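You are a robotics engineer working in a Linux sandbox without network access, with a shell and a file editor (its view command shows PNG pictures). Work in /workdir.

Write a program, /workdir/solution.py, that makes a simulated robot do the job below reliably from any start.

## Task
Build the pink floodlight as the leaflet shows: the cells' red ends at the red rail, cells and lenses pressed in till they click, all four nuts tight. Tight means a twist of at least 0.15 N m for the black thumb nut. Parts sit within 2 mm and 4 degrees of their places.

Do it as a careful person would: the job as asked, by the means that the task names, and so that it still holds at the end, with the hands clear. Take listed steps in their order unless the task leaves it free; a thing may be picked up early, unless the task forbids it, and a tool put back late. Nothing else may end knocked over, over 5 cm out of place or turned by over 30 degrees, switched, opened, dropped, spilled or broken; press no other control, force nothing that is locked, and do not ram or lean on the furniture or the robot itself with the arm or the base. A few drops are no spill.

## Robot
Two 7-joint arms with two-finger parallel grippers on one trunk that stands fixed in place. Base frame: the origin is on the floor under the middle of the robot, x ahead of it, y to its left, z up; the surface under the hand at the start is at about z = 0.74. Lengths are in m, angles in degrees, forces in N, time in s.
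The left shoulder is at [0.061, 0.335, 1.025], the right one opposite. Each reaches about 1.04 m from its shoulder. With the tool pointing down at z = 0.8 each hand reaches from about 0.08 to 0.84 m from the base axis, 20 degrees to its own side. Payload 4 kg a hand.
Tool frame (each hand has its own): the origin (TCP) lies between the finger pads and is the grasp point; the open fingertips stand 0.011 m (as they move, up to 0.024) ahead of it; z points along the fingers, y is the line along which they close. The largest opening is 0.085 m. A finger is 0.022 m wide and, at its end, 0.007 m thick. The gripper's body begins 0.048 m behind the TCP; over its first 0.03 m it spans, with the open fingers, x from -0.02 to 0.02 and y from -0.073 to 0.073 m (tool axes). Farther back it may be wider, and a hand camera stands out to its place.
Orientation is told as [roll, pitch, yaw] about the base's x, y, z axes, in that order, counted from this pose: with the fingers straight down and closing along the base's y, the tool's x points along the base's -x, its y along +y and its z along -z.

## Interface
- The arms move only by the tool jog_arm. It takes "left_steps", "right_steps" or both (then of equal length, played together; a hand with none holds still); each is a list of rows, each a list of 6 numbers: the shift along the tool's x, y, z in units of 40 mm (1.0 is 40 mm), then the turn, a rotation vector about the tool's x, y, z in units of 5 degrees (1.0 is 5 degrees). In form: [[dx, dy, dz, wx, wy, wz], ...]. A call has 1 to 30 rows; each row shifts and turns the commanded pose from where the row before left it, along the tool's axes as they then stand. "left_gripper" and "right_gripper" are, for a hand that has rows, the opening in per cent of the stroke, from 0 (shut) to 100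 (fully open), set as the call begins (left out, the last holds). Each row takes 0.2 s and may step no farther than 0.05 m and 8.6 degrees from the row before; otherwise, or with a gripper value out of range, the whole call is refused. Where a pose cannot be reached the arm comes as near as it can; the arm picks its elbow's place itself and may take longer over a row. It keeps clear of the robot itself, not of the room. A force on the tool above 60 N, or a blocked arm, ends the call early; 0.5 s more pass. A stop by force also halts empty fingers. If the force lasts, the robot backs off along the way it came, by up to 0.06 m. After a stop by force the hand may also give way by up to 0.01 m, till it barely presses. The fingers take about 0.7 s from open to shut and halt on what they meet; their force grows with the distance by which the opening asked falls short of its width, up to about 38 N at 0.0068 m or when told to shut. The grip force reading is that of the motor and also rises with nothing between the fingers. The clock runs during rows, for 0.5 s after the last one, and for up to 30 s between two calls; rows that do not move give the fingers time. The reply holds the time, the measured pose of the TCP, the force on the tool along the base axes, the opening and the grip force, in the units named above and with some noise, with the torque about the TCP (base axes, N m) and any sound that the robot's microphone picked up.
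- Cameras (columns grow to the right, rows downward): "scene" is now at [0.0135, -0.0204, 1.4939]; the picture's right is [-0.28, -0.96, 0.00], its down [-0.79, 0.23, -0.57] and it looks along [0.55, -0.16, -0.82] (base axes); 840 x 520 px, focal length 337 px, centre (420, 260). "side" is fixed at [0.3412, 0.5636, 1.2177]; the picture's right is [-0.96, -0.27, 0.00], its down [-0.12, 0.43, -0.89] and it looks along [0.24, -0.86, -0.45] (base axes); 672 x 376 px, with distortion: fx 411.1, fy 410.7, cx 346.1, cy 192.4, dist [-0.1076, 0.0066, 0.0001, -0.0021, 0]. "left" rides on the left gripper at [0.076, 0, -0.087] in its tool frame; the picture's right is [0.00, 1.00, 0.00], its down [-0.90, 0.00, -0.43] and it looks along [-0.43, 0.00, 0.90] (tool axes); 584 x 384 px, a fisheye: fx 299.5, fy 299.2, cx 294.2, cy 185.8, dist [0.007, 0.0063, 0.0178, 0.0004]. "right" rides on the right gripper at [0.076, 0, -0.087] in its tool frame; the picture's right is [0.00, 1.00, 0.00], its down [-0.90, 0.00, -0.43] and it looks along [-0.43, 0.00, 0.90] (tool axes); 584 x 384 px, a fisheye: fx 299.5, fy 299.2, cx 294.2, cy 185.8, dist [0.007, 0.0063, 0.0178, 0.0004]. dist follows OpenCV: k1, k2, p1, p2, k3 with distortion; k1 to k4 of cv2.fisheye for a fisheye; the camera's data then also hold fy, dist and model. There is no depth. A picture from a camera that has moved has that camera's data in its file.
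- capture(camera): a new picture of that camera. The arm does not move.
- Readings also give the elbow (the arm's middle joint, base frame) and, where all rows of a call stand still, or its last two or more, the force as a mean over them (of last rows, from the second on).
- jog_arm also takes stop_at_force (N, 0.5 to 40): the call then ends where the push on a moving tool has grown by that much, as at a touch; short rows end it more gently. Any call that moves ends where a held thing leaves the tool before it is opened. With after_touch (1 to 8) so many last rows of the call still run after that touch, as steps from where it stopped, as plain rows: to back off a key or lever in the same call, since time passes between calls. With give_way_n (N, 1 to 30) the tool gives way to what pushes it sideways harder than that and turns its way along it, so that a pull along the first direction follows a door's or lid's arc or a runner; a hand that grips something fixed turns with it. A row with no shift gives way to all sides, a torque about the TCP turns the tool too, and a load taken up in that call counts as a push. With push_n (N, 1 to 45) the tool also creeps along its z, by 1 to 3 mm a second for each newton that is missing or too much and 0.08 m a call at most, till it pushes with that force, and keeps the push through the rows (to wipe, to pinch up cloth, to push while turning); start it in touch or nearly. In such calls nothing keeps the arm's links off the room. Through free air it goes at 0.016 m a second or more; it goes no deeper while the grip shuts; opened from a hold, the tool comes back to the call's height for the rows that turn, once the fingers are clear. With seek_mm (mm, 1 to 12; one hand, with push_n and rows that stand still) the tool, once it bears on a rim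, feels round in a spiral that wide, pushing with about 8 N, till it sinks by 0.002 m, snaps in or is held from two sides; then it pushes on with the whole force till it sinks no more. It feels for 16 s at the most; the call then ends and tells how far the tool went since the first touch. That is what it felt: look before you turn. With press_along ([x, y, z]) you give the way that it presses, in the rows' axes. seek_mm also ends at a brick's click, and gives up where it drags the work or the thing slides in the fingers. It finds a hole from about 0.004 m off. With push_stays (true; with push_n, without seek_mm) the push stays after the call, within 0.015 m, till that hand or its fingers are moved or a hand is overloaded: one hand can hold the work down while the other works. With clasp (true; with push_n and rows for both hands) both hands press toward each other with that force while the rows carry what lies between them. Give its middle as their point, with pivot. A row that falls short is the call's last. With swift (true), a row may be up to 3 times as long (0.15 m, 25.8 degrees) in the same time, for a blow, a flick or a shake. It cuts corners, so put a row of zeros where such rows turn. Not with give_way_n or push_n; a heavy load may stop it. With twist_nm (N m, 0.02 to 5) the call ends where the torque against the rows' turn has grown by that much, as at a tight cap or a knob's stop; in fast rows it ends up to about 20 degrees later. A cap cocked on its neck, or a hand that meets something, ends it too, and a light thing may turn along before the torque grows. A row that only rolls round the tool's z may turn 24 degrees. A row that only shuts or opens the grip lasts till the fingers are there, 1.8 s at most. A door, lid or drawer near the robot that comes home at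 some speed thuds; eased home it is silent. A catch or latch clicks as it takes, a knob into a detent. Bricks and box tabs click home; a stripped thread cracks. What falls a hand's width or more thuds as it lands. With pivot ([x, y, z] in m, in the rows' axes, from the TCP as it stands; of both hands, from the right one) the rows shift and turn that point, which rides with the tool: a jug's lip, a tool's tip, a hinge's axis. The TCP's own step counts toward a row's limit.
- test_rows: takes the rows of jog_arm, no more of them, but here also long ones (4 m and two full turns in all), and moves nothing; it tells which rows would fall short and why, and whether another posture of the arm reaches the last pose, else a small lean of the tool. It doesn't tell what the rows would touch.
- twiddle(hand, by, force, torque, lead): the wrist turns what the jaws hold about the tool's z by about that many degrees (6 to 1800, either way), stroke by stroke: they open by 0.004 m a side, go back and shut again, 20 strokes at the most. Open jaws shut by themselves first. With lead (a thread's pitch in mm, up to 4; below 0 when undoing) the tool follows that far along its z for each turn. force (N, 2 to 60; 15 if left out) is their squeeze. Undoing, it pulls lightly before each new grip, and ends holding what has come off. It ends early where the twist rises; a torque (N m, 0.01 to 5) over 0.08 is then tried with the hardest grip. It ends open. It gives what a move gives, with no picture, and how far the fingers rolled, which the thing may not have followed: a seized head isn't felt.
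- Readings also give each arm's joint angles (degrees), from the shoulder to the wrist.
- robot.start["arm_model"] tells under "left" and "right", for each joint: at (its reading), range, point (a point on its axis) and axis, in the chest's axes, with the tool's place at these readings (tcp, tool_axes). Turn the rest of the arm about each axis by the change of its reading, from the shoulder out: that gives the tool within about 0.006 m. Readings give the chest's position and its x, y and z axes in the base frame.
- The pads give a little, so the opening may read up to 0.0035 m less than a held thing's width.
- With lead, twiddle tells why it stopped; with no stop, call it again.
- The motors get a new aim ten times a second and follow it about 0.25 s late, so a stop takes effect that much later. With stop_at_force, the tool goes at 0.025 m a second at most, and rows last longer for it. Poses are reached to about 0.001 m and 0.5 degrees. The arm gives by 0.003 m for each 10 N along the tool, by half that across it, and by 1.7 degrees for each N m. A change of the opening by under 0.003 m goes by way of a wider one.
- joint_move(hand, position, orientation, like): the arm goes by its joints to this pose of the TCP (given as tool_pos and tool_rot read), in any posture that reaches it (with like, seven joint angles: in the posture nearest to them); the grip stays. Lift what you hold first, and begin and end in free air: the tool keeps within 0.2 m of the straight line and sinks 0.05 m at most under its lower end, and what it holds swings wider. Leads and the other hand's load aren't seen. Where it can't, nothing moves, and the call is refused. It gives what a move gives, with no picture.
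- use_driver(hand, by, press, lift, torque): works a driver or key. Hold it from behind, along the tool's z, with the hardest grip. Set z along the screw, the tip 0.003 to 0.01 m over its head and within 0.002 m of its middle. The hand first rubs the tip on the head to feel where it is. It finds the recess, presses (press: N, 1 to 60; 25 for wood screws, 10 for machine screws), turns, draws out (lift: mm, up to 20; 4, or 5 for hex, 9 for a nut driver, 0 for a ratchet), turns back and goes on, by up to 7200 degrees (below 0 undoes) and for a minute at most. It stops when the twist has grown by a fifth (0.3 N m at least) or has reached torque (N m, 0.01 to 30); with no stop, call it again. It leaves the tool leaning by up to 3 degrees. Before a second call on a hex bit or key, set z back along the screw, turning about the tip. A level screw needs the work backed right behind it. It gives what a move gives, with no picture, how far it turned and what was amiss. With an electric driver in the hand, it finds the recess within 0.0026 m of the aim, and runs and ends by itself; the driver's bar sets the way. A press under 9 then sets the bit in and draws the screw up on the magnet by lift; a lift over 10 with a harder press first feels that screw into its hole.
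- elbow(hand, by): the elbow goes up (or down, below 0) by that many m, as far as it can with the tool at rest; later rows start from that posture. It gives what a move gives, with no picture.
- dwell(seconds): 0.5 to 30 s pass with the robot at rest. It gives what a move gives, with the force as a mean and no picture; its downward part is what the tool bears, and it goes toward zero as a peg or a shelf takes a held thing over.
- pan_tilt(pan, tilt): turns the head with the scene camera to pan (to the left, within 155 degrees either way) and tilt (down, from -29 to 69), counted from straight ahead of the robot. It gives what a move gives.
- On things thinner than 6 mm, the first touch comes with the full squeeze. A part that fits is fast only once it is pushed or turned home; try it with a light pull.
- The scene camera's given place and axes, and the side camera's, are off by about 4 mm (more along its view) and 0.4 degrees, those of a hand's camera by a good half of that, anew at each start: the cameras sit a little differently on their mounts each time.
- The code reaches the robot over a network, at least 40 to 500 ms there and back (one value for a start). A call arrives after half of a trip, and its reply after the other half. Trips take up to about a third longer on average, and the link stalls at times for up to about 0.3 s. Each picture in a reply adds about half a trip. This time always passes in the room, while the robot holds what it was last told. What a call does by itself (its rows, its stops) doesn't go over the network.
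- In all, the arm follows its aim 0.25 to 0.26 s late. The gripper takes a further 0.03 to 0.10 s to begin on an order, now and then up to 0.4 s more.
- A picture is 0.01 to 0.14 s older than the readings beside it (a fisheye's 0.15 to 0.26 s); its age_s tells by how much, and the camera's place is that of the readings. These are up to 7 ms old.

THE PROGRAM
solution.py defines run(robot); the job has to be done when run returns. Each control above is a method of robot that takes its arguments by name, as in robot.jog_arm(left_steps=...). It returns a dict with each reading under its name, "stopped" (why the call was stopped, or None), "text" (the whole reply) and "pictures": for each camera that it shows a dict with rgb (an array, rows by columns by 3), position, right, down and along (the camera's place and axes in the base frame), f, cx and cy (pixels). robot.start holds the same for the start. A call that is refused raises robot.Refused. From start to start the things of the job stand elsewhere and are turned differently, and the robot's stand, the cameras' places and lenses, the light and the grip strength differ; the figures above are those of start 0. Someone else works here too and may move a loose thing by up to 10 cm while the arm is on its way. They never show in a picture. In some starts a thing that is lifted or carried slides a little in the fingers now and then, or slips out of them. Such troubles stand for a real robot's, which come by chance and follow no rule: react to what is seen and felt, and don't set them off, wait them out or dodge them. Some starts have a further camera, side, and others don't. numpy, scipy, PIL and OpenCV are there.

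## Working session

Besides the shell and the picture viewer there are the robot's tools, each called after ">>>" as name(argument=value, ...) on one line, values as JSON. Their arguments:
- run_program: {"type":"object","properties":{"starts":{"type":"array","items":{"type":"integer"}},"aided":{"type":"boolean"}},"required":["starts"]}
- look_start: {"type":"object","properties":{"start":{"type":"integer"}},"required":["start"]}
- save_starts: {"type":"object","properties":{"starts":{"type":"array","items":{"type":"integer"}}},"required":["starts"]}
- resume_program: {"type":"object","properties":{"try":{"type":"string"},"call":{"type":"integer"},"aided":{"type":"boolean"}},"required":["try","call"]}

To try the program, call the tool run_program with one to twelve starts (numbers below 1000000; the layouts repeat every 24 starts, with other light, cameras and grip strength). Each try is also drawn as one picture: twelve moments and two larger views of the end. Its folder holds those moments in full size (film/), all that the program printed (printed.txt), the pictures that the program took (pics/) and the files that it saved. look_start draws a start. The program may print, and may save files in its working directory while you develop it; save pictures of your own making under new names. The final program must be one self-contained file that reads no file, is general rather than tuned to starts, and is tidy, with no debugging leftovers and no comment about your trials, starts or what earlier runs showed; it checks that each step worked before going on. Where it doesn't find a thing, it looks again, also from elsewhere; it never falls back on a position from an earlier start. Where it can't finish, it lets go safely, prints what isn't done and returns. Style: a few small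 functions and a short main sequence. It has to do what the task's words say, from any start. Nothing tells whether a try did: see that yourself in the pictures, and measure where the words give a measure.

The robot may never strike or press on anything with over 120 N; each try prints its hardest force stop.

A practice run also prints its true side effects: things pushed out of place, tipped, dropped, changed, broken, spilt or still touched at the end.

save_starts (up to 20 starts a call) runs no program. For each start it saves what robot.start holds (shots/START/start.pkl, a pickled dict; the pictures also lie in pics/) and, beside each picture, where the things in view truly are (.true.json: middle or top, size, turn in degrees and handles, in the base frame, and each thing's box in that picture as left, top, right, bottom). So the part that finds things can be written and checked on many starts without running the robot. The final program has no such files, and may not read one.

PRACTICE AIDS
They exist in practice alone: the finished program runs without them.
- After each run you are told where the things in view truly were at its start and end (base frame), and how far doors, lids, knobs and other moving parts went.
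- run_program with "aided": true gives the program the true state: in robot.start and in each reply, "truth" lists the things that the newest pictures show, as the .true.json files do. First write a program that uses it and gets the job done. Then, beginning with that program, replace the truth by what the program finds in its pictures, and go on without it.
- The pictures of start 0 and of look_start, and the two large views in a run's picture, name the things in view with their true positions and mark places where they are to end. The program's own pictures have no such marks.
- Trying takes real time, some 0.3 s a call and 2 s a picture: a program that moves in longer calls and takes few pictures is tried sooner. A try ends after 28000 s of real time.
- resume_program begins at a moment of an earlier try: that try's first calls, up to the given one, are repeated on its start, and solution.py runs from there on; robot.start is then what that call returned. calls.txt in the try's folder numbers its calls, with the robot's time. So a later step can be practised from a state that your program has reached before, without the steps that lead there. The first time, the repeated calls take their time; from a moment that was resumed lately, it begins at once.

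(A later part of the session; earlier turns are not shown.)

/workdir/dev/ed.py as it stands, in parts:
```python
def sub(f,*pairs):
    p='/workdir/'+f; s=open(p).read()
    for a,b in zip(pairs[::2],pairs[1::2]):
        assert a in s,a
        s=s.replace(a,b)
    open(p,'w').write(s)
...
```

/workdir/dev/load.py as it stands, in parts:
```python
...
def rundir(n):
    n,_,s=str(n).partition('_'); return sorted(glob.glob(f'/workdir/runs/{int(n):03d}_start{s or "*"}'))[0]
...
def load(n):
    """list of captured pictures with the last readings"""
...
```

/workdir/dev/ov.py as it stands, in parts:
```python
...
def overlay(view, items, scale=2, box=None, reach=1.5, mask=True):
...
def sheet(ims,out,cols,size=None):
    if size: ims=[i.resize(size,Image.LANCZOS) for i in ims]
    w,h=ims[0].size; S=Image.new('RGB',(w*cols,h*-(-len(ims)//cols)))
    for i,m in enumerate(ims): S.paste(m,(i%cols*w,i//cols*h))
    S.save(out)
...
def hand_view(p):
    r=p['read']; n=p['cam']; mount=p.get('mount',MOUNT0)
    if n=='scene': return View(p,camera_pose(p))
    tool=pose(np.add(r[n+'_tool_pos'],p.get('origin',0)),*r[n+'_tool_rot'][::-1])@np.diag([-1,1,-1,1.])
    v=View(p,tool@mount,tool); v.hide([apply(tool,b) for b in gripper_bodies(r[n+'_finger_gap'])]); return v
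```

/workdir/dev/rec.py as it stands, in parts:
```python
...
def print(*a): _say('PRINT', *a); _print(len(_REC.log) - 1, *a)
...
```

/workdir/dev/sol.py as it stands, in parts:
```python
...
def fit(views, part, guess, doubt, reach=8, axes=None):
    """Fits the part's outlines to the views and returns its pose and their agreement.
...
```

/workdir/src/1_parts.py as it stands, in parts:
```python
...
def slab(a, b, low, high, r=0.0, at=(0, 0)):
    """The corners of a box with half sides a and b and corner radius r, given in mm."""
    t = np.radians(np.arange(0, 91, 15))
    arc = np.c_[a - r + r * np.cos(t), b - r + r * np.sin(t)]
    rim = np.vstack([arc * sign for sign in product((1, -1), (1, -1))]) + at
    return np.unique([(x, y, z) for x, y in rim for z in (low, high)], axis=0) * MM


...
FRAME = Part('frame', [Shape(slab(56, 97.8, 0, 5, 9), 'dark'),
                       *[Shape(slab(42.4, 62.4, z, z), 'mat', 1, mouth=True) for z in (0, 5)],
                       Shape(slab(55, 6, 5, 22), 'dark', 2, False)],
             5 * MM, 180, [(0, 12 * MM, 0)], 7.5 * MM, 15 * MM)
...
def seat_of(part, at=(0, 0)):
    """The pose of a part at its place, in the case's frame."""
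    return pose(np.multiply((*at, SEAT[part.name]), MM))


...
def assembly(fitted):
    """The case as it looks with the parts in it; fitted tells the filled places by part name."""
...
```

```bash
cd /workdir && cat src/3_arm.py
```

```text
# ---------------------------------------------------------------- the arms

FINGERS_DOWN = np.diag([-1.0, 1, -1, 1])
MOUNT = np.array([[0, -0.9026, -0.4305, 0.076], [1, 0, 0, 0],
                  [0, -0.4305, 0.9026, -0.087], [0, 0, 0, 1]])
HAND_LENGTH, ARM_LENGTH = 0.3095, 0.726     # TCP to wrist; wrist to shoulder at the most
WRIST_RANGE = 158                           # roll either way from its middle
WIDE = 0.085
ROW_UNITS = np.array([40, 40, 40, 5, 5, 5])     # mm and degrees
STILL = [[0.0] * 6]


def decompose(T):
    """A tool pose as its tilt from upright (a rotation vector) and its yaw."""
    tilt = unit(np.cross(-UP, T[:3, 2])) * np.radians(angle_between(-UP, T[:3, 2]))
    return tilt, heading(-turned(T, -tilt)[:3, 0])


def variances(mm, degrees):
    return np.diag(np.repeat([mm * MM, np.radians(degrees)], 3) ** 2)


def jog(rows, gap=None, **options):
    """Plays rows ({arm: rows}) together, with the fingers set to gap; tells if it was stopped."""
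    count = max(map(len, rows.values()))
    for first in range(0, count, 30):
        for arm, own in rows.items():
            options[arm.name + '_steps'] = (own + STILL * (count - len(own)))[first:first + 30]
            if gap is not None:
                options[arm.name + '_gripper'] = float(min(100, 100 * gap / WIDE))
        reply = arm.robot.jog_arm(**options)
        for arm in rows:
            arm.follow(options, reply)
        if reply['stopped']:
            return True
    return False


class Arm:
    """One arm: tool is the measured pose of its hand, aim the commanded one."""

    def __init__(self, robot, name):
        self.robot, self.name = robot, name
        self.side = 1 if name == 'left' else -1
        self.shoulder = np.array([0.0615, self.side * 0.3352, 1.025])
        self.mount = MOUNT
        self.load = 0.0             # the width of what the fingers hold
        self.spot = None            # the place over which they last held something
        self.clicks = 0             # parts heard to click in, less those heard to pop out
        self.read(robot.start)
        self.aim_anew(self.tool)

    def aim_anew(self, T):
        self.aim, self.doubt = T, variances(0.35, 0.09)

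    def read(self, reply):
        roll, pitch, yaw = reply[self.name + '_tool_rot']
        self.tool = pose(reply[self.name + '_tool_pos'], yaw, pitch, roll) @ FINGERS_DOWN
        self.gap = reply[self.name + '_finger_gap']
        heard = str(reply.get('heard'))
        self.clicks += heard.count('snap') - heard.count('pop')

    def follow(self, call, reply):
        """Takes in the outcome of a jog."""
        self.read(reply)
        start = self.aim
        for row in call[self.name + '_steps']:
            self.aim = self.aim @ nudge(row * ROW_UNITS)
        if reply['stopped']:
            self.aim_anew(self.tool)
        elif 'twist_nm' in call:
            self.aim = above(self.aim, self.tool[2, 3])
        elif not np.allclose(self.aim, start):
            self.correct_aim((self.aim - start)[:3, 3], 0.7 if 'stop_at_force' in call else 1.5)
        if self.load:
            self.spot = foot(self.tool)
            if self.gap < self.load - 4 * MM or 'left the tool' in str(reply['stopped']):
                self.load = 0.0
                raise Failed(f'a part slipped out of the {self.name} hand')

    def correct_aim(self, travel, scatter):
        """Rows are relative, so errors in the aim add up; a Kalman filter weighs in the readings."""
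        lever = np.eye(6)
        lever[:3, 3:] = np.cross(travel, np.eye(3))
        self.doubt = lever @ self.doubt @ lever.T
        turn = Rotation.from_matrix((self.tool @ inv(self.aim))[:3, :3]).as_rotvec()
        miss = np.r_[(self.tool - self.aim)[:3, 3], turn]
        if norm(miss[:3]) < 5 * MM:
            gain = self.doubt @ inv(self.doubt + variances(scatter, 0.18))
            self.aim = pose(gain[:3] @ miss) @ turned(self.aim, gain[3:] @ miss)
            self.doubt = self.doubt - gain @ self.doubt

    def span(self, T):
        """From the shoulder to the wrist, with the tool at T."""
        return T[:3, 3] - HAND_LENGTH * T[:3, 2] - self.shoulder

    def roll(self, T):
        """The wrist's turn from the middle of its range, with the tool at T."""
        return wrap(decompose(T)[1] - heading(self.span(T)) - 180)

    def strain(self, T):
        """How awkward the pose is for this arm; infinite where it cannot get there."""
        length, roll = norm(self.span(T)), abs(self.roll(T))
        if length > ARM_LENGTH or roll > WRIST_RANGE:
            return np.inf
        return max(0, (length - 0.70) / 0.02) ** 2 + (roll / 140) ** 4 + roll / 900

    def facing(self, place, shift, roll=0.0, lean=0.0):
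        """The tool pointed at a place and then shifted, leaning back as far as the reach asks."""
        bearing = heading(place - self.shoulder)
        hand = pose(yaw=180 + roll) @ FINGERS_DOWN @ pose(pitch=lean) @ pose(shift)
        for back in range(0, 50, 5):
            T = pose(place, bearing, -back) @ hand
            if norm(self.span(T)) < ARM_LENGTH:
                return T
        raise Failed(f'the {self.name} hand cannot reach there')

    def path(self, T, goal, step):
        """Poses from T to the goal that turn the wrist the way round that it can go."""
        first, last = [np.r_[P[:3, 3], decompose(P)[0], heading(self.span(P)) + 180 + self.roll(P)]
                       for P in (T, goal)]
        way = last - first
        count = int(max(norm(way[:3]) / step, (np.degrees(norm(way[3:6])) + abs(way[6])) / 8.4)) + 1
        return [turned(pose(at[:3], at[6]) @ FINGERS_DOWN, at[3:6])
                for at in np.linspace(first, last, count + 1)[1:]]

    def rows(self, *goals, step=0.045):
        """Rows through the goals, rounded as the robot rounds them."""
        T, rows = self.aim, []
        for goal in goals:
            for ahead in self.path(T, goal, step):
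                change = inv(T) @ ahead
                turn = Rotation.from_matrix(change[:3, :3]).as_rotvec(degrees=True)
                row = np.r_[(change[:3, 3] / MM).round(1), turn.round(2)]
                rows.append((row / ROW_UNITS).tolist())
                T = T @ nudge(row)
        return rows

    def move(self, *goals, step=0.045, gap=None, **options):
        return jog({self: self.rows(*goals, step=step) + STILL}, gap, **options)

    def feel(self, goal, force, step=2.5 * MM):
        """Goes slowly, which also makes the arm exact, till it meets this force; tells if it did."""
        return self.move(goal, step=step, stop_at_force=force)

    def grip(self, gap):
        jog({self: STILL}, gap)

    def let_go(self, slack=8 * MM):
        self.load = 0.0
        self.grip(self.gap + slack)
        self.move(raised(self.aim, 0.015), step=6 * MM)
        self.rise()

    def rise(self):
        if self.aim[2, 3] < TRAVEL - 3 * MM:
            self.move(above(self.aim), step=0.025)

    def park(self):
        """Takes the hand out of the head camera's view and out of the other hand's way."""
        place = [0.40, self.side * 0.47, 1.0]
        if norm(self.tool[:3, 3] - place) > 0.01:
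            self.read(self.robot.joint_move(hand=self.name, position=place, orientation=[0, 0, 180],
                                            like=[0, 20, 0, 90, 0, 70, 0]))
            self.aim_anew(pose(place, 180) @ FINGERS_DOWN)

    def look(self):
        picture = self.robot.capture(camera=self.name)['pictures'][self.name]
        view = View(picture, self.tool @ self.mount, self.tool)
        view.hide([apply(self.tool, body) for body in gripper_bodies(self.gap)])
        return view

    def calibrate(self, place):
        """Finds how the camera sits on the hand, from several views of the lenses round a place."""
        lenses, sights = [], []
        for roll, lean, aside in ((-120, 0, 0.07), (-70, 22, -0.06), (-20, 0, 0.08),
                                  (20, 25, -0.08), (70, 22, 0.06), (120, 0, -0.07)):
            jog({self: self.rows(self.facing(place, (0, aside, -0.125), roll, lean)) + STILL * 5}, WIDE)
            view = self.look()
            for T in recognise(view, LENS, place, 0.11):
                top = apply(T, (0, 0, 17 * MM))
                if all(norm(top - lens) > 0.018 for lens in lenses):
                    lenses.append(top)
                sights.append((view, norm(top - lenses, axis=1).argmin(), view.pixels(top)))
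        if len(sights) < len(lenses) + 4:
            raise Failed(f'the {self.name} camera sees too few lenses to be calibrated')

        def errors(x):
            tops = lenses + np.pad(x[6:].reshape(-1, 2), ((0, 0), (0, 1))) * MM
            for view, _, _ in sights:
                view.camera = view.tool @ MOUNT @ nudge(x)
            misses = [(view.pixels(tops[i]) - pixel) / 0.4 for view, i, pixel in sights]
            return np.concatenate(misses + [x[:6] / (3, 3, 3, 0.3, 0.3, 0.3)])

        x = least_squares(errors, np.zeros(6 + 2 * len(lenses)), loss='soft_l1').x
        self.mount = MOUNT @ nudge(least_squares(errors, x, loss='cauchy', f_scale=2).x)


# ---------------------------------------------------------------- choosing a grip

SLACK = 12 * MM                 # how much wider than a part the fingers open to take it

# hold is the tool's pose in the part's frame; source and goal are poses of the part.
Plan = namedtuple('Plan', 'cost arm width hold source goal')


def alike(T, period):
    """The poses in which a part looks as it does at T."""
    return [T @ pose(yaw=yaw) for yaw in range(0, 360, period or 15)]


def grasps(part):
    """All ways to hold the part: (cost, width, tool pose in the part's frame)."""
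    for (turn, width, cost), flip, lean in product(part.grips, (0, 180), range(-24, 31, 3)):
        sine, cosine = np.sin(np.radians(lean)), np.cos(np.radians(lean))
        back = tip_length(width) + (11 * abs(sine) - 5) * MM / cosine
        upright = pose((part.floor + 5 * MM) * UP, turn + flip) @ FINGERS_DOWN
        yield cost + (lean / 10) ** 2, width, upright @ pose(pitch=lean) @ pose((0, 0, -back))


@lru_cache
def hand_points(gap):
    """Points spread over the gripper and its camera, in the tool frame."""
    bodies = gripper_bodies(gap) + [slab(24, 24, -115, -78, at=(80, 0))]
    mixes = [(body[:, None] * share + body * (1 - share)).reshape(-1, 3)
             for body, share in product(bodies, (0.25, 0.5))]
    return np.unique(np.vstack(mixes).round(3), axis=0)


def clearance(points, case):
    """How near the points come to the case's walls and studs."""
    local = abs(apply(inv(case), points)) / MM
    boxes = (((53, 0, 0), (5, 76, 56)), ((0, 72, 0), (56, 4, 56)), ((42, 86, 0), (9, 9, 70)))
    return min(norm(np.maximum(abs(local - middle) - half, 0), axis=-1).min() for middle, half in boxes) * MM


def choose_grip(arms, part, sources, goals, hindrance=lambda tool, width: 0):
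    """The easiest way to bring the part from one of the sources to one of the goals, or None."""
    def easiest(poses, extra=lambda tool, width: 0):
        tools = [T @ hold for T in poses]
        costs = [arm.strain(above(tool)) for tool in tools]
        costs = [c + extra(tool, width) if c < least else c for c, tool in zip(costs, tools)]
        return min(costs), poses[np.argmin(costs)]

    best, least = None, np.inf
    for (cost, width, hold), arm in product(sorted(grasps(part), key=lambda way: way[0]), arms):
        leaving, goal = easiest(goals)
        if cost + leaving < least:
            taking, start = easiest(sources, hindrance)
            if cost + leaving + taking < least:
                least = cost + leaving + taking
                best = Plan(least, arm, width, hold, start, goal)
    return best
```

```bash
cd /workdir && cat src/4_job.py; cat dev/rec.py; cat dev/mk.sh
```

```text
# ---------------------------------------------------------------- finding things

AREA = (0.19, 0.47)     # half sides of the stretch of bench on which the parts lie
SIDES = [(0, 0, 0), (-0.03, 0.055, 0), (-0.03, -0.055, 0)]     # shifts for three views of one place


class Bench:
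    """The two arms and what is known about the work."""

    def __init__(self, robot):
        self.robot = robot
        self.arms = [Arm(robot, 'left'), Arm(robot, 'right')]
        self.middle = np.array([0.62, 0.0, BENCH])
        self.case = self.overview = None
        self.holder = None          # the arm that last held a part
        self.fitted = {name: [] for name in SEAT}
        self.tight = []

    def use(self, arm):
        """Parks every hand but this one."""
        for other in self.arms:
            if other is not arm:
                other.rise()
                other.park()
        return arm

    def survey(self):
        self.use(None)
        picture = self.robot.capture(camera='scene')['pictures']['scene']
        self.overview = View(picture, camera_pose(picture))
        return self.overview

    def peer(self, place, distance, arm=None):
        """A view from about straight above a place, by the given hand or the nearer one."""
        arm = self.use(arm or min(self.arms, key=lambda arm: norm(place - arm.shoulder)))
        tool = arm.facing(place, (-0.01, 0, -distance), -heading(place - arm.shoulder), 15)
        arm.rise()
        arm.move(tool, gap=None if arm.load else WIDE)
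        return arm.look()

    def sightings(self, part):
        """Rough poses of the part: from the head first, then from the hands passing over the bench."""
        yield from detect(self.survey(), part, self.middle, AREA)
        for across, ahead in product((0.25, -0.25, 0.75, -0.75), (-0.5, 0.5)):
            place = self.middle + (ahead * AREA[0], across * AREA[1], 0)
            yield from detect(self.peer(place, 0.22), part, place, np.multiply(AREA, (0.55, 0.28)))

    def track(self, view, fitted=None):
        """Measures the case anew; tells whether the view shows it about where it was."""
        T, quality = fit([view], assembly(fitted or self.fitted), self.case, (3, 3, 0.1, 0.1, 0.1, 3), 6)
        if quality > 0.5:
            self.case = pose(foot(T), heading(T[:3, 0]))
        return quality > 0.5

    def find_case(self, arm=None):
        """Looks for the case where it last was, then all over the bench."""
        if self.case is not None and self.track(self.peer(foot(self.case), 0.15, arm)):
            return
        case = assembly(self.fitted)
        for _, rough in chain([(0, self.case)] * (self.case is not None), self.sightings(case)):
            for self.case in recognise(self.peer(foot(rough), 0.2, arm), case, foot(rough), 0.05):
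                if self.track(self.peer(foot(self.case), 0.15, arm)):
                    return
        raise Failed('the case was not found')

    def calibrate(self):
        lenses = [T[:3, 3] for _, T in islice(self.sightings(LENS), 4)]
        if not lenses:
            raise Failed('no lens was found')
        for arm in self.arms:
            self.use(arm).calibrate(np.median(lenses, axis=0))

    def over_case(self, T):
        return (abs((inv(self.case) @ T)[:2, 3]) < (0.06, 0.095)).all()

    def unclicked(self):
        """How many of the cells and lenses in the case are not clicked in."""
        return len(self.fitted['cell'] + self.fitted['lens']) - sum(arm.clicks for arm in self.arms)

    def free_places(self, radius, ignore=()):
        """Places with bare mat all round, those that both hands reach well first."""
        places, room = clearance_map(self.overview, self.middle, (0.2, 0.45), 3 * MM, ignore)
        places = places[::5, ::5][room[::5, ::5] > radius]
        return sorted(places, key=lambda place: max(norm(place - arm.shoulder) for arm in self.arms))


def examine(bench, plan, part):
    """Measures the part from two sides, trying others where it gleams: its pose and a view, or None."""
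    arm, T, views = bench.use(plan.arm), plan.source, []
    tool = plan.source @ plan.hold
    inward = -unit(arm.span(tool))
    aside = np.copysign(0.06, inward @ tool[:3, 1]) * tool[:3, 1]
    for shift in (aside + 0.012 * inward, np.zeros(3), -0.05 * tool[:3, 0], -aside):
        arm.move(above(pose(foot(T) - foot(plan.source) + shift) @ tool), gap=WIDE)
        view = arm.look()
        found = recognise(view, part, foot(T), 0.015 if views else 0.04)
        if found:
            T = min(found, key=lambda other: apart(other, T))
            views.append(view)
        elif not detect(view, part, foot(T), 0.04, 0.3):
            return None
        if len(views) == 2:
            T, quality = measure(views, part, T)
            return (T, view) if quality > 0.35 else None
    return None


# ---------------------------------------------------------------- moving parts

def plan_move(bench, part, T, goals, view=None):
    """Plans the way to a goal or, where no grip serves both ends, to a better place on the mat."""
    if view is not None and not part.period:
        own = apply(T, drum(15, 0, 19))
        places, room = clearance_map(view, foot(T), 0.06, 1.5 * MM, [own])

    def hindrance(tool, width):
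        cost = max(0, 8 - clearance(apply(tool, hand_points(width + SLACK)), bench.case) / MM) ** 2 / 2
        if view is not None and not part.period:
            tips = apply(tool, slab(8, (width + SLACK) / 2 / MM + 4, 20, 20))
            cells = ((tips - places[0, 0])[:, :2] / (1.5 * MM)).astype(int)
            cost += max(0, 10 - room[tuple(cells.T)].min() / MM) ** 2 / 10
        return cost

    plan = choose_grip(bench.arms, part, alike(T, part.period), goals, hindrance)
    if plan and plan.cost < 7:
        return plan
    for place in bench.free_places(extent(part) + 0.012, [apply(T, outgrown(part))])[:12]:
        stops = [S for S in alike(pose(place), 30) if angle_between(S[:3, 0], bench.case[:3, 0]) < 65]
        first = choose_grip(bench.arms, part, alike(T, part.period), stops, hindrance)
        second = first and choose_grip(bench.arms, part, alike(first.goal, part.period), goals)
        if second and (not plan or second.cost + 3 < plan.cost):
            return first
    return plan


def take(bench, plan, part):
    """Grips the part after a last look at it; returns its pose in the tool's frame."""
    arm, tool = bench.use(plan.arm), plan.source @ plan.hold
    back = unit(UP - tool[2, 1] * tool[:3, 1])
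    near = pose(0.025 * back) @ tool
    arm.move(above(near, max(TRAVEL, near[2, 3] + 0.03)), near, gap=plan.width + SLACK)
    T, quality = fit([arm.look()], part, plan.source, (1.5, 1.5, 0.1, 0.1, 0.1, 1))
    if quality < 0.25:
        raise Failed(f'the {part.name} is no longer where it was')
    tool = T @ plan.hold
    arm.move(pose(0.021 * back) @ tool, step=3 * MM)
    arm.feel(tool, 5, 3 * MM)
    if arm.tool[2, 3] > tool[2, 3] + 4 * MM:
        raise Failed(f'a finger met something beside the {part.name}')
    held = inv(plan.hold)
    held[:3, 3] = (inv(arm.tool) @ T)[:3, 3] * (1, 0, 1)
    arm.grip(0)
    if abs(arm.gap - plan.width) > 3.5 * MM:
        arm.let_go()
        raise Failed(f'the fingers missed the {part.name}')
    bench.holder, arm.load = arm, arm.gap
    return held


def fetch(bench, part, goals):
    """Finds a loose part of this kind and grips it; returns the plan and its pose in the hand."""
    for _, rough in bench.sightings(part):
        if bench.over_case(rough):
            continue
        plan = plan_move(bench, part, rough, goals)
        seen = plan and examine(bench, plan, part)
        plan = seen and plan_move(bench, part, seen[0], goals, seen[1])
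        if plan:
            return plan, take(bench, plan, part)
    raise Failed(f'no {part.name} was found within reach')


def carry(bench, arm, part, held, goal):
    """Carries the part low over the mat, and lifts it higher only where the case is near."""
    def is_clear(T):
        return (clearance(apply(T, hand_points(round(arm.gap, 3))), bench.case) > 0.01
                and clearance(foot(T @ held), bench.case) > extent(part) + 0.02)

    low, tool = raised(arm.aim, 0.04), goal @ inv(held)
    way = [low] + arm.path(low, above(tool, low[2, 3]), 0.01)
    clear = list(takewhile(is_clear, way))
    if len(clear) == len(way):
        arm.move(low, way[-1], step=0.025)
    else:
        last, high = (clear or way[:1])[-1], max(TRAVEL, low[2, 3] + 0.035)
        arm.move(low, last, above(last, high), above(tool, high), step=0.025)


def regard(bench, arm, part, held):
    """Looks at the part in the fingers; returns its pose there and whether the case seems in place."""
    view, T = arm.look(), arm.tool @ held
    axes = pose(T[:3, 3] - arm.tool[:3, 3]) @ arm.tool
    kept = fit([view], part, T, (2, 0.3, 0.3, 0.2, 0.3, 0.5), 8, axes)
    slid = fit([view], part, T, (4, 0.3, 4, 0.2, 8, 0.5), 14, axes)
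    if slid[1] > max(0.85, kept[1] + 0.35):
        T = slid[0]
    elif kept[1] > 0.4:
        T = kept[0]
    view.hide([apply(T, outgrown(part, 1))])
    return inv(arm.tool) @ T, is_plate(part) or bench.track(view)


def lower(arm, part, tool):
    """Lowers the part till it bears and presses till it clicks; tells whether it went in."""
    clicks = arm.clicks
    touched = arm.feel(raised(tool, -5 * MM), 4)
    height = arm.tool[2, 3] - tool[2, 3]
    if not part.press:
        return touched and abs(height) < 1.8 * MM
    if arm.clicks == clicks and height > part.entry / 2:
        return False
    for force in (part.press, 1.7 * part.press):
        if arm.clicks == clicks:
            arm.feel(raised(arm.aim, -25 * MM), force)
    if apart(arm.tool, tool) > 2 * MM:
        arm.move(pose((foot(tool) - foot(arm.tool)) / 2) @ arm.aim, step=2 * MM)
    return True


def insert(bench, plan, part, held):
    arm, seat = plan.arm, inv(bench.case) @ plan.goal
    held, in_place = regard(bench, arm, part, held)
    if not in_place:
        bench.find_case(arm)
        arm.move(above(bench.case @ seat @ inv(held)))
    for dx, dy in ((0, 0), (0, 0), (-1, 0), (1, 0), (0, 1), (0, -1)):
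        arm.move(raised(bench.case @ seat @ inv(held), part.entry + 0.012), step=0.025)
        held, _ = regard(bench, arm, part, held)
        tool = bench.case @ pose((dx * MM, dy * MM, 0)) @ seat @ inv(held)
        arm.move(raised(tool, part.entry + 6 * MM), step=2.5 * MM)
        if lower(arm, part, tool):
            return arm.let_go(3.4 * MM if part.press else 8 * MM)
    raise Failed(f'the {part.name} does not go into its place')


def set_down(arm, tool):
    arm.move(raised(tool, 0.025), step=0.025)
    arm.feel(raised(tool, -3 * MM), 4)
    arm.let_go()


def seen_in_place(bench, arm, part, at):
    """Looks into the case, from other sides too if need be; tells whether the part is at its place."""
    fitted = {**bench.fitted, part.name: bench.fitted[part.name] + [at]}
    for shift in SIDES:
        view = bench.peer(foot(bench.case) + shift, 0.14, arm)
        if bench.track(view, fitted):
            seat = bench.case @ seat_of(part, at)
            T, quality = fit([view], part, seat, LYING, 5)
            if quality > 0.55 and apart(T, seat) < 2 * MM:
                return True
    return False


def press_home(bench, arm, part):
    """Presses on the fitted parts of this kind with the shut fingers, till all are clicked in."""
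    for at in bench.fitted[part.name][::-1] * 2:
        if bench.unclicked() > 0:
            top = apply(bench.case @ seat_of(part, at), 18 * MM * UP)
            roll = wrap(heading(bench.case[:3, 0]) - heading(top - arm.shoulder), 180)
            tool = arm.facing(top, (0, 0, -tip_length(0)), roll)
            bench.use(arm).move(above(tool), raised(tool, 0.03), gap=0)
            arm.feel(raised(tool, -8 * MM), 1.5 * part.press)
            arm.rise()
            bench.find_case(arm)
    if bench.unclicked() > 0:
        raise Failed(f'a {part.name} does not click in')


def ways_in(case, part, at):
    """The poses at its place in which a part leaves room for the fingers."""
    seat = case @ seat_of(part, at)
    return [rolled(seat, 6 * np.sign(at[1]))] if part is CELL else alike(seat, 15 if part is NUT else 180)


def bring(bench, plan, part, held, at):
    """Carries out the plan for the held part; tells whether that took it all the way to its place."""
    arm = plan.arm
    carry(bench, arm, part, held, plan.goal)
    if not bench.over_case(plan.goal):
        set_down(arm, plan.goal @ inv(held))
        return False
    try:
        insert(bench, plan, part, held)
    finally:
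        if arm.load:
            arm.move(above(arm.aim), above(plan.source @ plan.hold), step=0.025)
            set_down(arm, plan.source @ plan.hold)
    if not (seen_in_place(bench, arm, part, at) or bench.unclicked() < 0):
        raise Failed(f'the {part.name} is not seen at its place')
    return True


def lies_at(part, T, goal):
    corners = part.shapes[0].points
    return any(abs(apply(S, corners) - apply(goal, corners)).max() < 3 * MM for S in alike(T, part.period))


def find_fallen(bench, part):
    """The pose of the part that was last held, if it now lies tilted, on something or in the case."""
    arm, place = bench.holder, bench.holder.spot
    if not is_plate(part):
        bench.find_case(arm)
    views = [bench.peer(place + shift, 0.14 + 0.8 * extent(part), arm) for shift in SIDES]
    filled = [bench.case @ seat_of(part, at) for at in bench.fitted[part.name]]
    for T in recognise_fallen(views, part, place, 0.09):
        flat = lies_at(part, T, pose(foot(T), heading(T[:3, 0])))
        astray = not flat if is_plate(part) else bench.over_case(T)
        if astray and all(norm((T - seat)[:3, 3]) > 0.012 for seat in filled):
            return T
    return None


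def retrieve(bench, part, T, home, goals):
    """Grips a fallen part, to lay it on the mat or, failing that, to bring it straight to a goal."""
    def hindrance(tool, width):
        room = clearance(apply(tool, hand_points(width + SLACK)), bench.case) / MM
        return max(0, 5 - room) ** 2 + (angle_between(-UP, tool[:3, 2]) / 15) ** 2 if room else np.inf

    sources = [rolled(T, angle) for angle in range(-24, 25, 6)] if part is CELL else alike(T, part.period)
    bench.survey()
    places = bench.free_places(extent(part) + 0.012)[:3]
    stops = alike(home, 180) + [S for place in places for S in alike(pose(place), 60)]
    for ends in (stops, goals):
        plan = choose_grip(bench.arms, part, sources, ends, hindrance)
        if plan:
            return plan, take(bench, plan, part)
    raise Failed(f'the fallen {part.name} cannot be gripped')


def install(bench, part, at):
    """Brings one part to its place in the case; after a mishap it looks where the part has got to."""
    home, mishap = None, False
    for _ in range(8):
        try:
            fallen = find_fallen(bench, part) if mishap and home is not None else None
            if fallen is None:
                if mishap:
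                    bench.find_case()
                plan, held = fetch(bench, part, ways_in(bench.case, part, at))
                home = plan.source
            elif lies_at(part, fallen, bench.case @ seat_of(part, at)):
                break
            else:
                plan, held = retrieve(bench, part, fallen, home, ways_in(bench.case, part, at))
            if bring(bench, plan, part, held, at):
                break
        except Failed as trouble:
            print(f'{trouble}; trying again')
            mishap = True
    else:
        raise Failed(f'a {part.name} could not be fitted')
    bench.fitted[part.name].append(at)
    press_home(bench, bench.holder, part)


# ---------------------------------------------------------------- the nuts

FLAT = 45               # a nut's flats repeat after this turn
STROKE = 7 * FLAT


def stud(case, at):
    return (case @ seat_of(NUT, at))[:3, 3]


def nearer_pose(bench):
    """The nearest free pose of the case in which each hand stands upright over its two studs."""
    def reached(case):
        return all(norm(bench.arms[at[1] < 0].span(above(pose(stud(case, at)) @ FINGERS_DOWN)))
                   < ARM_LENGTH - 0.012 for at in STUDS)

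    def cost(case):
        rim = apply(case, slab(58, 100, 0, 0, 20))
        cells = np.clip(((rim - places[0, 0])[:, :2] / (3 * MM)).astype(int), 0, len(room) - 1)
        return (apart(case, bench.case) + angle_between(case[:3, 0], bench.case[:3, 0]) * MM
                + 5 * max(0, 0.025 - room[tuple(cells.T)].min()))

    own = apply(bench.case, slab(75, 115, 0, 90))
    places, room = clearance_map(bench.survey(), foot(bench.case), 0.3, 3 * MM, [own])
    cases = [pose((dx * MM, dy * MM, 0)) @ bench.case @ pose(yaw=yaw)
             for dx, dy, yaw in product(range(0, -180, -10), range(-60, 61, 20), range(-20, 21, 5))]
    cases = list(filter(reached, cases))
    if not cases:
        raise Failed('the studs are out of reach')
    return min(cases, key=cost)


def slide_case(bench, goal):
    """Slides the case over the mat by the bar of its frame."""
    for _ in range(4):
        if apart(bench.case, goal) < 6 * MM and angle_between(bench.case[:3, 0], goal[:3, 0]) < 3:
            return
        plan = choose_grip(bench.arms, FRAME, [bench.case @ seat_of(FRAME)], [goal @ seat_of(FRAME)])
        if not plan:
            break
        try:
            held = take(bench, plan, FRAME)
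            plan.arm.move(plan.goal @ inv(held), step=5 * MM, stop_at_force=25)
            T = plan.arm.tool @ held
            bench.case = pose(foot(T), heading(T[:3, 0]))
        except Failed as trouble:
            print(f'{trouble}; trying again')
        plan.arm.let_go()
        bench.find_case(plan.arm)
    raise Failed('the case cannot be slid to where it should be')


def spin(angle, pitch=0.0, step=22.5):
    """Rows that roll the tool and follow a thread."""
    count = max(1, int(np.ceil(abs(angle) / step)))
    return [(np.array([0, 0, pitch / MM / 360, 0, 0, 1]) * angle / count / ROW_UNITS).tolist()] * count


def straddle(arm, place):
    """Sets the open fingers round a nut, with the wrist wound back; returns the tool's pose."""
    tool = arm.facing(place, (0, 0, -0.029), STROKE / 2)
    arm.move(raised(tool, 0.025), gap=0.036)
    if arm.feel(tool, 5):
        raise Failed('a finger met a nut')
    return tool


def tighten(arm):
    """Turns on slowly with the full grip; tells whether the nut withstands the twist, twice over."""
    arm.grip(0)
    for _ in range(2):
        angle = min(80, arm.roll(arm.aim) + STROKE / 2)
        if angle < 5 or not jog({arm: spin(angle, step=4) + STILL}, twist_nm=0.25):
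            return False
    return True


def screw_down(bench, studs):
    """Screws down two opposite nuts ({arm: stud}); each hand keeps the case still for the other."""
    tools = {arm: straddle(arm, stud(bench.case, at)) for arm, at in studs.items()}
    depths, loose = dict.fromkeys(studs, 0.0), list(studs)
    for _ in range(16):
        rolls = {arm: arm.roll(arm.aim) for arm in studs}
        strokes = {arm: spin((rolls[arm] + STROKE / 2 + 1) // FLAT * FLAT, THREAD_PITCH) for arm in loose}
        if jog({arm: STILL * 3 + strokes.get(arm, []) + STILL for arm in studs}, 0.0205, twist_nm=0.1):
            loose = [arm for arm in loose if not tighten(arm)]
        rows = {}
        for arm, tool in tools.items():
            depths[arm] += (rolls[arm] - arm.roll(arm.aim)) / 360 * THREAD_PITCH
            place = tool[:3, 3] - min(depths[arm], THREAD_LENGTH) * UP
            upright = pose(place, decompose(arm.aim)[1]) @ FINGERS_DOWN
            back = (STROKE / 2 + 1 - arm.roll(arm.aim)) // FLAT * FLAT
            rows[arm] = STILL * 2 + arm.rows(upright) + spin(-back)
        if not loose:
            break
        jog(rows, 0.034)
    jog({arm: STILL for arm in studs}, 0.036)
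    jog({arm: arm.rows(raised(arm.aim, 0.035), step=0.01) for arm in studs})
    bench.tight += [at for arm, at in studs.items() if arm not in loose and depths[arm] > 0.8 * THREAD_LENGTH]


def fasten(bench):
    """Tightens the nuts with the case drawn nearer to the hands, and puts the case back."""
    home = bench.case
    slide_case(bench, nearer_pose(bench))
    left, right = bench.arms
    for x, y in STUDS[1::2]:
        bench.find_case(left)
        screw_down(bench, {left: (x, y), right: (-x, -y)})
    bench.find_case()
    slide_case(bench, home)


# ---------------------------------------------------------------- the job

STEPS = [(CELL, BAYS), (BOARD, MIDDLE), (LENS, SOCKETS), (FILTER, MIDDLE), (FRAME, MIDDLE), (NUT, STUDS)]


def report(bench):
    missing = {f'{part.name} to fit': len(places) - len(bench.fitted[part.name]) for part, places in STEPS}
    missing.update({'part to click in': bench.unclicked(), 'nut to tighten': len(STUDS) - len(bench.tight)})
    undone = [f'{count} x {what}' for what, count in missing.items() if count > 0]
    print('Not done: ' + ', '.join(undone) if undone else 'The floodlight is built.')


def run(robot):
    bench = Bench(robot)
    try:
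        bench.calibrate()
        bench.find_case()
        bench.middle = foot(bench.case) - (0.1, 0, 0)
        for part, places in STEPS:
            for at in places:
                install(bench, part, at)
        fasten(bench)
    except (Failed, robot.Refused) as trouble:
        print(f'Stopped: {trouble}')
        for arm in bench.arms:
            arm.let_go()
    report(bench)
    bench.use(None)


# ---- dev wrapper
import pickle as _pickle, time as _time, sys as _sys, traceback as _tb
_T = []
def _say(*a): _T.append('%3d ' % (len(_REC.log) - 1) + ' '.join(str(x) for x in a))
def _show(T): return '%.1f %.1f %.1f |' % tuple(T[:3, 3] * 1000) + ' %.1f %.1f %.1f' % tuple(Rotation.from_matrix(T[:3, :3]).as_euler('xyz', degrees=True))
_NAMES = {'case': 'floodlight case', 'board': 'lamp board', 'filter': 'pink filter', 'frame': 'front frame', 'cell': 'lithium cell', 'lens': 'lamp lens', 'nut': 'black thumb nut'}
def _true(part, T):
    l = [t for t in getattr(_REC, 'truth_', []) if t['name'] == _NAMES[part.name]]
    if not l: return ''
    t = min(l, key=lambda t: norm(T[:3, 3] - t['centre']))
    return 'TRUE %d %d %d y%d t%d' % (*np.round(np.array(t['centre'][:2] + t['foot_top_z'][:1]) * 1000), wrap(t['yaw'] + 90), t['tilt'])
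class Recorder:
    truth_ = []
    def __init__(s, robot):
        s._r = robot; s.start = robot.start; s.Refused = robot.Refused; s.log = []; s.t0 = _time.time(); s.states = {}; s.bench = None
        s._add('start', {}, robot.start)
    def _add(s, name, kw, r):
        d = dict(r); d['pictures'] = {c: {k: v for k, v in p.items() if k != 'rgb'} for c, p in r.get('pictures', {}).items()}
        d['real'] = _time.time() - s.t0
        s.log.append((name, dict(kw), d))
        if r.get('truth'): s.truth_ = r['truth']
        b = s.bench
        if b: s.states[len(s.log) - 1] = _pickle.dumps(dict(middle=b.middle, case=b.case, fitted=b.fitted, tight=b.tight, mounts=[a.mount for a in b.arms]))
        if name == 'jog_arm':
            extra = [l[:150] for l in r['text'].split('\n') if not l.startswith(('left_', 'right_', 'time', 'chest', 'head')) and 'joints allow' not in l and 'changed by' not in l and l.strip()]
            if extra or r['stopped'] or 'twist_nm' in kw or 'stop_at_force' in kw:
                for n in ('left', 'right'):
                    if n + '_steps' in kw: _say('    jog', n[0], 't', r['time'], {k: v for k, v in kw.items() if 'steps' not in k and 'gripper' not in k}, r[n + '_tool_pos'], r[n + '_tool_rot'], 'F', r[n + '_ft_force'], 'M', r[n + '_moment'][2], 'g', r[n + '_finger_gap'], 'STOP' if r['stopped'] else '', *extra)
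    def __getattr__(s, name):
        def call(**kw):
            r = getattr(s._r, name)(**kw); s._add(name, kw, r); return r
        return call
def _after(owner, name, note):
    f = owner[name] if isinstance(owner, dict) else getattr(owner, name)
    def g(*a, **k):
        r = f(*a, **k); who = _sys._getframe(1).f_code.co_name
        if who == 'measure': who = _sys._getframe(2).f_code.co_name
        try: note(r, who, *a, **k)
        except Exception as e: _say('HOOK', repr(e))
        return r
    owner.__setitem__(name, g) if isinstance(owner, dict) else setattr(owner, name, g)
_FITS = []
def _fit(r, who, views, part, guess, *a, **k):
    _FITS.append((len(_REC.log) - 1, who, tuple(part._replace(shapes=[tuple(s) for s in part.shapes])), guess, r))
    if who in ('recognise', '<listcomp>', '<genexpr>'): return
    _say('  fit', who, part.name, _show(r[0]), 'q %.2f' % r[1], 'd', ((r[0] - guess)[:3, 3] * 1000).round(1), _true(part, r[0]))
_after(globals(), 'fit', _fit)
_after(globals(), 'take', lambda r, who, bench, plan, part, *a: _say('TAKE', part.name, plan.arm.name, 'cost %.1f' % plan.cost, 'gap', plan.arm.gap, 'real %d' % (_time.time() - _REC.t0)))
_after(globals(), 'lower', lambda r, who, arm, part, tool: _say('  lower', r, '%.1f' % ((arm.tool - tool)[2, 3] * 1000)))
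_after(Arm, 'calibrate', lambda r, who, arm, *a: _say('CAL', arm.name, _show(inv(MOUNT) @ arm.mount)))
_after(Bench, '__init__', lambda r, who, b, *a: setattr(_REC, 'bench', b))
_print = print
def print(*a): _say('PRINT', *a); _print(len(_REC.log) - 1, *a)
def _restore(robot, run_dir, call):
    b = Bench(robot); st = _pickle.loads(_pickle.load(open(f'/workdir/{run_dir}/states.pkl', 'rb'))[call])
    for a, m in zip(b.arms, st.pop('mounts')): a.mount = m
    st.pop('origins', 0)
    b.__dict__.update(st); return b
_run = run
def run(robot):
    global _REC
    _REC = Recorder(robot)
    try: _run(_REC)
    except Exception: _say(_tb.format_exc()); print('CRASH', _tb.format_exc().strip().split('\n')[-1][:150])
    finally:
        _pickle.dump(_REC.log, open('log.pkl', 'wb')); _pickle.dump(_REC.states, open('states.pkl', 'wb')); _pickle.dump(_FITS, open('fits.pkl', 'wb')); open('trace.txt', 'w').write('\n'.join(_T) + '\n')
        _print('real', round(_time.time() - _REC.t0), 'cpu', round(_time.process_time()))
#!/bin/bash
# mk.sh [extra dev files...]: builds solution.py
cd /workdir; cat src/*.py > dev/sol.py; cat src/*.py "$@" > solution.py
```

```bash
cd /workdir && cat dev/t38.py; echo ------; cat dev/t39.py; echo -----; cat dev/load.py; echo ----; cat dev/x4.py; cat dev/ed.py; ls runs | tail -30; df -h /workdir | tail -1
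```

```text
from ov import *
from load import *
import sys
old=[];new=[];qs=[];fr={}
for run in ['26_%d'%s for s in range(30,42)]:
    pics,log=load(run); fits=pickle.load(open(rundir(run)+'/fits.pkl','rb')); P={p['call']:p for p in pics}
    for i,(c,who,part,g,(T,q)) in enumerate(fits):
        if who=='track' and fits[i-1][1]=='regard' and fits[i-1][2][0]=='nut' and fits[i-1][0]==c:
            nxt=[f for j,f in enumerate(fits[i:-1]) if f[1]=='track' and fits[i+j+1][1]=='seen_in_place'][0]
            if nxt[0]-c>10: continue
            N=fits[i-2][4][0]; v=hand_view(P[c]); v.hide([apply(N,outgrown(NUT,1))]); R=nxt[4][0]
            fitted=P[c]['state']['fitted']; at=seat_of(NUT,STUDS[len(fitted['nut'])])
            T2,q2=fit([v],assembly(fitted),g,(3,3,.1,.1,.1,3),6)
            old.append((inv(R@at)@T@at)[:2,3]/MM); new.append((inv(R@at)@T2@at)[:2,3]/MM); qs.append((q,q2))
        if part[0]=='frame' and who=='take':
            T2,q2=fit([hand_view(P[c])],FRAME,g,(1.5,1.5,.1,.1,.1,1))
            fr.setdefault(g[2,3]>.78,[]).append([*(inv(g)@T)[:2,3]/MM,*(inv(g)@T2)[:2,3]/MM,q,q2])
for a in (old,new): a=np.array(a); print(len(a),a.mean(0),a.std(0),abs(a).max(0))
print(np.min(qs,0),np.median(qs,0))
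for k,a in fr.items(): a=np.array(a); print('take on case',k,len(a),'rms',np.sqrt((a[:,:4]**2).mean(0)),'qmin',a[:,4:].min(0),np.median(a[:,4:],0))
------
from ov import *
from load import *
import sys
out={};ims=[]
for run in ['26_%d'%s for s in range(30,42)]:
    pics,log=load(run); fits=pickle.load(open(rundir(run)+'/fits.pkl','rb')); P={p['call']:p for p in pics}
    for i,(c,who,part,g,(T,q)) in enumerate(fits):
        if who=='track' and fits[i-1][1]=='regard' and fits[i-1][2][0]=='nut' and fits[i-1][0]==c:
            nxt=[f for j,f in enumerate(fits[i:-1]) if f[1]=='track' and fits[i+j+1][1]=='seen_in_place'][0]
            if nxt[0]-c>8: continue
            N=fits[i-2][4][0]; v=hand_view(P[c]); v.hide([apply(N,outgrown(NUT,1))])
            fitted=P[c]['state']['fitted']; A=assembly(fitted); at=seat_of(NUT,STUDS[len(fitted['nut'])])
            A2=assembly({**fitted,'nut':STUDS[:len(fitted['nut'])+1]})
            R,_=fit([hand_view(P[nxt[0]])],A2,nxt[4][0],(3,3,.1,.1,.1,3),6)
            T2,q2=fit([v],A,g,(3,3,.1,.1,.1,3),6); d=(inv(R@at)@T2@at)[:2,3]/MM
            out.setdefault('d',[]).append([*d,*(inv(R@at)@nxt[4][0]@at)[:2,3]/MM,*(inv(R@at)@g@at)[:2,3]/MM])
            if norm(d)>1.3: ims.append(overlay(v,[(A,T2)],2)); print(run,c,d)
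            for e in find_edges(v,A,R,4):
                if not len(e.points): continue
                m=misfit(e,R); cam=apply(inv(R),v.camera[:3,3]); half=(.0424,.0624) if e.tone=='pink' else (.056,.0978); acc={}
                for p,mm,n in zip(e.points,m,e.normals):
                    on=abs(abs(p[:2])-half)<1e-4
                    if on.sum()!=1: continue
                    ax=on.argmax(); d=np.zeros(3); d[ax]=np.sign(p[ax])*MM
                    k=(v.pixels(apply(R,p+d))-v.pixels(apply(R,p)))@n
                    acc.setdefault(e.tone+'xy'[ax]+'+-'[int(p[ax]<0)]+str(int(round(p[2]/MM))),[]).append((-mm/k,(p-cam)[ax]*np.sign(p[ax])/(cam-p)[2]))
                for k,a in acc.items():
                    if len(a)>5: out.setdefault(k,[]).append(np.median(a,0))
a=np.array(out.pop('d')); print('held view, old ref, guess vs ref: mean',a.mean(0),'std',a.std(0))
for k,a in sorted(out.items()):
    a=np.array(a); print(k,len(a),'res %.2f +- %.2f tan %.2f'%(np.median(a[:,0]),a[:,0].std(),a[:,1].mean()))
if ims: sheet(ims[:4],'v/a.png',2,(640,420))
-----
import glob,json,pickle,os,numpy as np
from PIL import Image
np.set_printoptions(precision=2,suppress=True,linewidth=200)
def rundir(n):
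    n,_,s=str(n).partition('_'); return sorted(glob.glob(f'/workdir/runs/{int(n):03d}_start{s or "*"}'))[0]
class Pic(dict):
    def __missing__(s,k):
        if k=='rgb': return np.array(Image.open(s['file']).convert('RGB'))
        raise KeyError(k)
def load(n):
    """list of captured pictures with the last readings"""
    d=rundir(n); log=pickle.load(open(d+'/log.pkl','rb'))
    st=pickle.load(open(d+'/states.pkl','rb')) if os.path.exists(d+'/states.pkl') else {}
    files=sorted([f for f in glob.glob(d+'/pics/*.png') if not os.path.basename(f).startswith('000_')],key=lambda f:int(os.path.basename(f).split('_')[0]))
    out=[];last=None
    for i,(name,kw,r) in enumerate(log):
        if 'left_tool_pos' in r: last=r
        if name!='start':
            for c,p in r['pictures'].items():
                p=Pic(p); p['cam']=c; p['read']=last; p['call']=i; p['truth']=r.get('truth'); out.append(p)
                if st: p['state']=pickle.loads(st[i]); p['mount']=pickle.loads(st[max(st)])['mounts'][c=='right']; p['origin']=pickle.loads(st[max(st)]).get('origins',[0,0])[c=='right']
    files=files[-len(out):] if out else []
    assert len(files)==len(out),(len(files),len(out))
    for p,f in zip(out,files):
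        assert p['cam'] in f,(p['cam'],f)
        p['file']=f
    return out,log
----


def run(robot):
    bench = _restore(robot, 'runs/026_start37', 364); arm = bench.arms[0]
    axis = pose(apply(arm.aim, (0, 0, 0.0202)))
    def force(tag):
        r = robot.dwell(seconds=2); print(tag, r['left_tool_pos'], r['left_tool_rot'], r['left_ft_force'], r['left_moment'])
    z = arm.aim; force('start')
    for a in (0, 20, 25, 45, 45, 45):
        arm.move(raised(z, -1.2 * MM), step=MM)
        n = max(1, a // 5); way = [axis @ pose(yaw=-a * (i + 1) / n) @ inv(axis) @ z for i in range(n)]; z = way[-1]
        arm.move(*[raised(T, -1.2 * MM) for T in way]); force('turned %d' % a)
        arm.move(raised(z, 1.5 * MM), step=MM); force('   pulled')
    arm.move(z, step=MM)
    arm.grip(arm.gap + 0.008)
    arm.move(raised(arm.aim, 0.015), step=6 * MM); arm.look()
def sub(f,*pairs):
    p='/workdir/'+f; s=open(p).read()
    for a,b in zip(pairs[::2],pairs[1::2]):
        assert a in s,a
        s=s.replace(a,b)
    open(p,'w').write(s)
def between(f,a,b,new):
    p='/workdir/'+f; s=open(p).read(); i=s.index(a); j=s.index(b,i+1) if b else len(s)
    open(p,'w').write(s[:i]+new+s[j:])
024_start1
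024_start10
024_start2
024_start6
024_start7
024_start8
024_start9
025_start0
025_start12
025_start14
025_start2
025_start3
025_start4
025_start5
025_start6
026_start30
026_start31
026_start32
026_start33
026_start34
026_start35
026_start36
026_start37
026_start38
026_start39
026_start40
026_start41
027_start37
028_start37
029_start37
/dev/vda        252G  5.4G   76G   7% /
```

```bash
cd /workdir && cat dev/ov.py && cd dev && python - <<'E'
from ed import *
sub('src/1_parts.py',"slab(42.4, 62.4, z, z), 'mat', 1, mouth=True) for z in (0, 5)","slab(42, 62, z, z), 'mat', 1, mouth=True) for z in (2, 5)")
E
cd .. && dev/mk.sh dev/rec.py && sed -i 's/half=(.0424,.0624)/half=(.042,.062)/' dev/t39.py && time python dev/t38.py && python dev/t39.py
```

```text
from sol import *
from PIL import Image
def overlay(view, items, scale=2, box=None, reach=1.5, mask=True):
    im=cv2.resize(np.uint8(view.rgb),None,fx=scale,fy=scale,interpolation=cv2.INTER_CUBIC)
    S=lambda p:tuple(np.int32(np.round((np.clip(p,-5000,5000)+.5)*scale-.5)).tolist())
    if mask:
        cs,_=cv2.findContours(cv2.resize(view.hidden,None,fx=scale,fy=scale,interpolation=cv2.INTER_NEAREST),cv2.RETR_LIST,cv2.CHAIN_APPROX_NONE)
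        cv2.drawContours(im,cs,-1,(255,160,0),1)
    allp=[]
    for part,T in items:
        for sh in part.shapes:
            px=view.pixels(view.outline(apply(T,sh.points))[1]); allp.append(px)
            if sh.traced:
                for p in px: cv2.circle(im,S(p),0,(0,255,255),-1)
        for e in find_edges(view,part,T,reach):
            for p,m in zip(e.pixels,misfit(e,T)): cv2.circle(im,S(p),1,(0,255,0) if abs(m)<1 else (255,0,0),-1)
    if box=='auto':
        p=np.vstack(allp); c=(p.min(0)+p.max(0))/2; h=max((p.max(0)-p.min(0)).max()*.65,30)
        box=(c[0]-h,c[1]-h,c[0]+h,c[1]+h)
    im=Image.fromarray(im)
    if box is not None: im=im.crop([int(b*scale) for b in box])
    return im
def sheet(ims,out,cols,size=None):
    if size: ims=[i.resize(size,Image.LANCZOS) for i in ims]
    w,h=ims[0].size; S=Image.new('RGB',(w*cols,h*-(-len(ims)//cols)))
    for i,m in enumerate(ims): S.paste(m,(i%cols*w,i//cols*h))
    S.save(out)
def show(T): return '%7.1f %7.1f %6.1f |'%tuple(T[:3,3]*1000)+' %.1f %.1f %.1f'%tuple(Rotation.from_matrix(T[:3,:3]).as_euler('xyz',degrees=True))
N={'floodlight case':assembly({k:[] for k in SEAT}),'lamp board':BOARD,'pink filter':FILTER,'front frame':FRAME,'lithium cell':CELL,'lamp lens':LENS,'black thumb nut':NUT}
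MOUNT0=np.array([[0, -0.9026, -0.4305, 0.076], [1, 0, 0, 0], [0, -0.4305, 0.9026, -0.087], [0, 0, 0, 1]])
def hand_view(p):
    r=p['read']; n=p['cam']; mount=p.get('mount',MOUNT0)
    if n=='scene': return View(p,camera_pose(p))
    tool=pose(np.add(r[n+'_tool_pos'],p.get('origin',0)),*r[n+'_tool_rot'][::-1])@np.diag([-1,1,-1,1.])
    v=View(p,tool@mount,tool); v.hide([apply(tool,b) for b in gripper_bodies(r[n+'_finger_gap'])]); return v
89 [0.04 0.04] [0.73 0.47] [2.86 1.64]
89 [-0.2   0.04] [0.54 0.51] [1.36 2.01]
[0.39 0.76] [0.82 0.95]
take on case False 12 rms [0.5  0.33 0.47 0.31] qmin [0.81 0.73] [0.9  0.86]
take on case True 20 rms [1.12 0.25 0.32 0.25] qmin [0.1  0.19] [0.64 0.7 ]
26_34 327 [-0.96 -1.23]
26_38 411 [-1.19 -0.69]
26_40 329 [-1.34 -0.53]
held view, old ref, guess vs ref: mean [-0.23 -0.09  0.   -0.06  0.07 -0.01] std [0.54 0.44 0.03 0.03 0.81 0.62]
darkx+56 21 res -0.46 +- 0.41 tan -0.32
darkx+61 17 res 0.12 +- 0.26 tan 0.22
darkx-61 41 res -0.32 +- 0.54 tan 0.91
darky+56 11 res -0.15 +- 0.26 tan -0.15
darky+61 31 res -0.07 +- 0.40 tan 0.98
darky-61 44 res 0.01 +- 0.51 tan 0.71
pinkx+58 24 res 0.10 +- 0.44 tan 0.09
pinkx+61 46 res -0.28 +- 0.33 tan -0.16
pinkx-58 45 res -0.10 +- 0.40 tan 0.74
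pinky+58 33 res -0.10 +- 0.51 tan 0.66
pinky+61 22 res -0.06 +- 0.26 tan -0.24
pinky-58 33 res -0.19 +- 0.45 tan 0.62
pinky-61 13 res 0.05 +- 0.35 tan -0.03
real	0m5.680s
user	0m5.776s
sys	0m0.092s
```

```bash
cd /workdir && cat > dev/t40.py <<'E'
from ov import *
from load import *
ims=[]
for run in ['26_%d'%s for s in range(30,42)]:
    pics,log=load(run); fits=pickle.load(open(rundir(run)+'/fits.pkl','rb')); P={p['call']:p for p in pics}
    for i,(c,who,part,g,(T,q)) in enumerate(fits):
        if part[0]=='frame' and who=='take' and g[2,3]>.78:
            v=hand_view(P[c]); T2,q2=fit([v],FRAME,g,(1.5,1.5,.1,.1,.1,1))
            A=assembly(P[c]['state']['fitted']); T3,q3=fit([v],A,g@inv(seat_of(FRAME)),(1.5,1.5,.1,.1,.1,1))
            print(run,c,'%.2f %.2f %.2f'%(q,q2,q3))
            if q2<.45: ims.append(overlay(v,[(FRAME,T2)],2))
sheet(ims[:2],'v/a.png',2,(584,384))
E
python dev/t40.py
```

```text
26_30 581 0.62 0.79 1.00
26_30 655 0.70 0.70 0.96
26_31 436 0.53 0.62 0.96
26_31 510 0.66 0.68 0.95
26_33 432 0.62 0.67 0.94
26_33 510 0.53 0.68 0.95
26_34 404 0.68 0.76 0.97
26_34 474 0.66 0.75 0.98
26_35 411 0.51 0.65 0.90
26_35 480 0.72 0.56 0.91
26_36 427 0.58 0.78 0.98
26_36 501 0.68 0.70 0.98
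26_38 466 0.10 0.19 0.26
26_38 472 0.57 0.79 1.00
26_38 543 0.66 0.72 0.96
26_39 399 0.74 0.71 0.98
26_40 409 0.71 0.79 1.00
26_40 485 0.60 0.72 0.97
26_41 396 0.52 0.47 0.57
26_41 466 0.71 0.56 0.90
```

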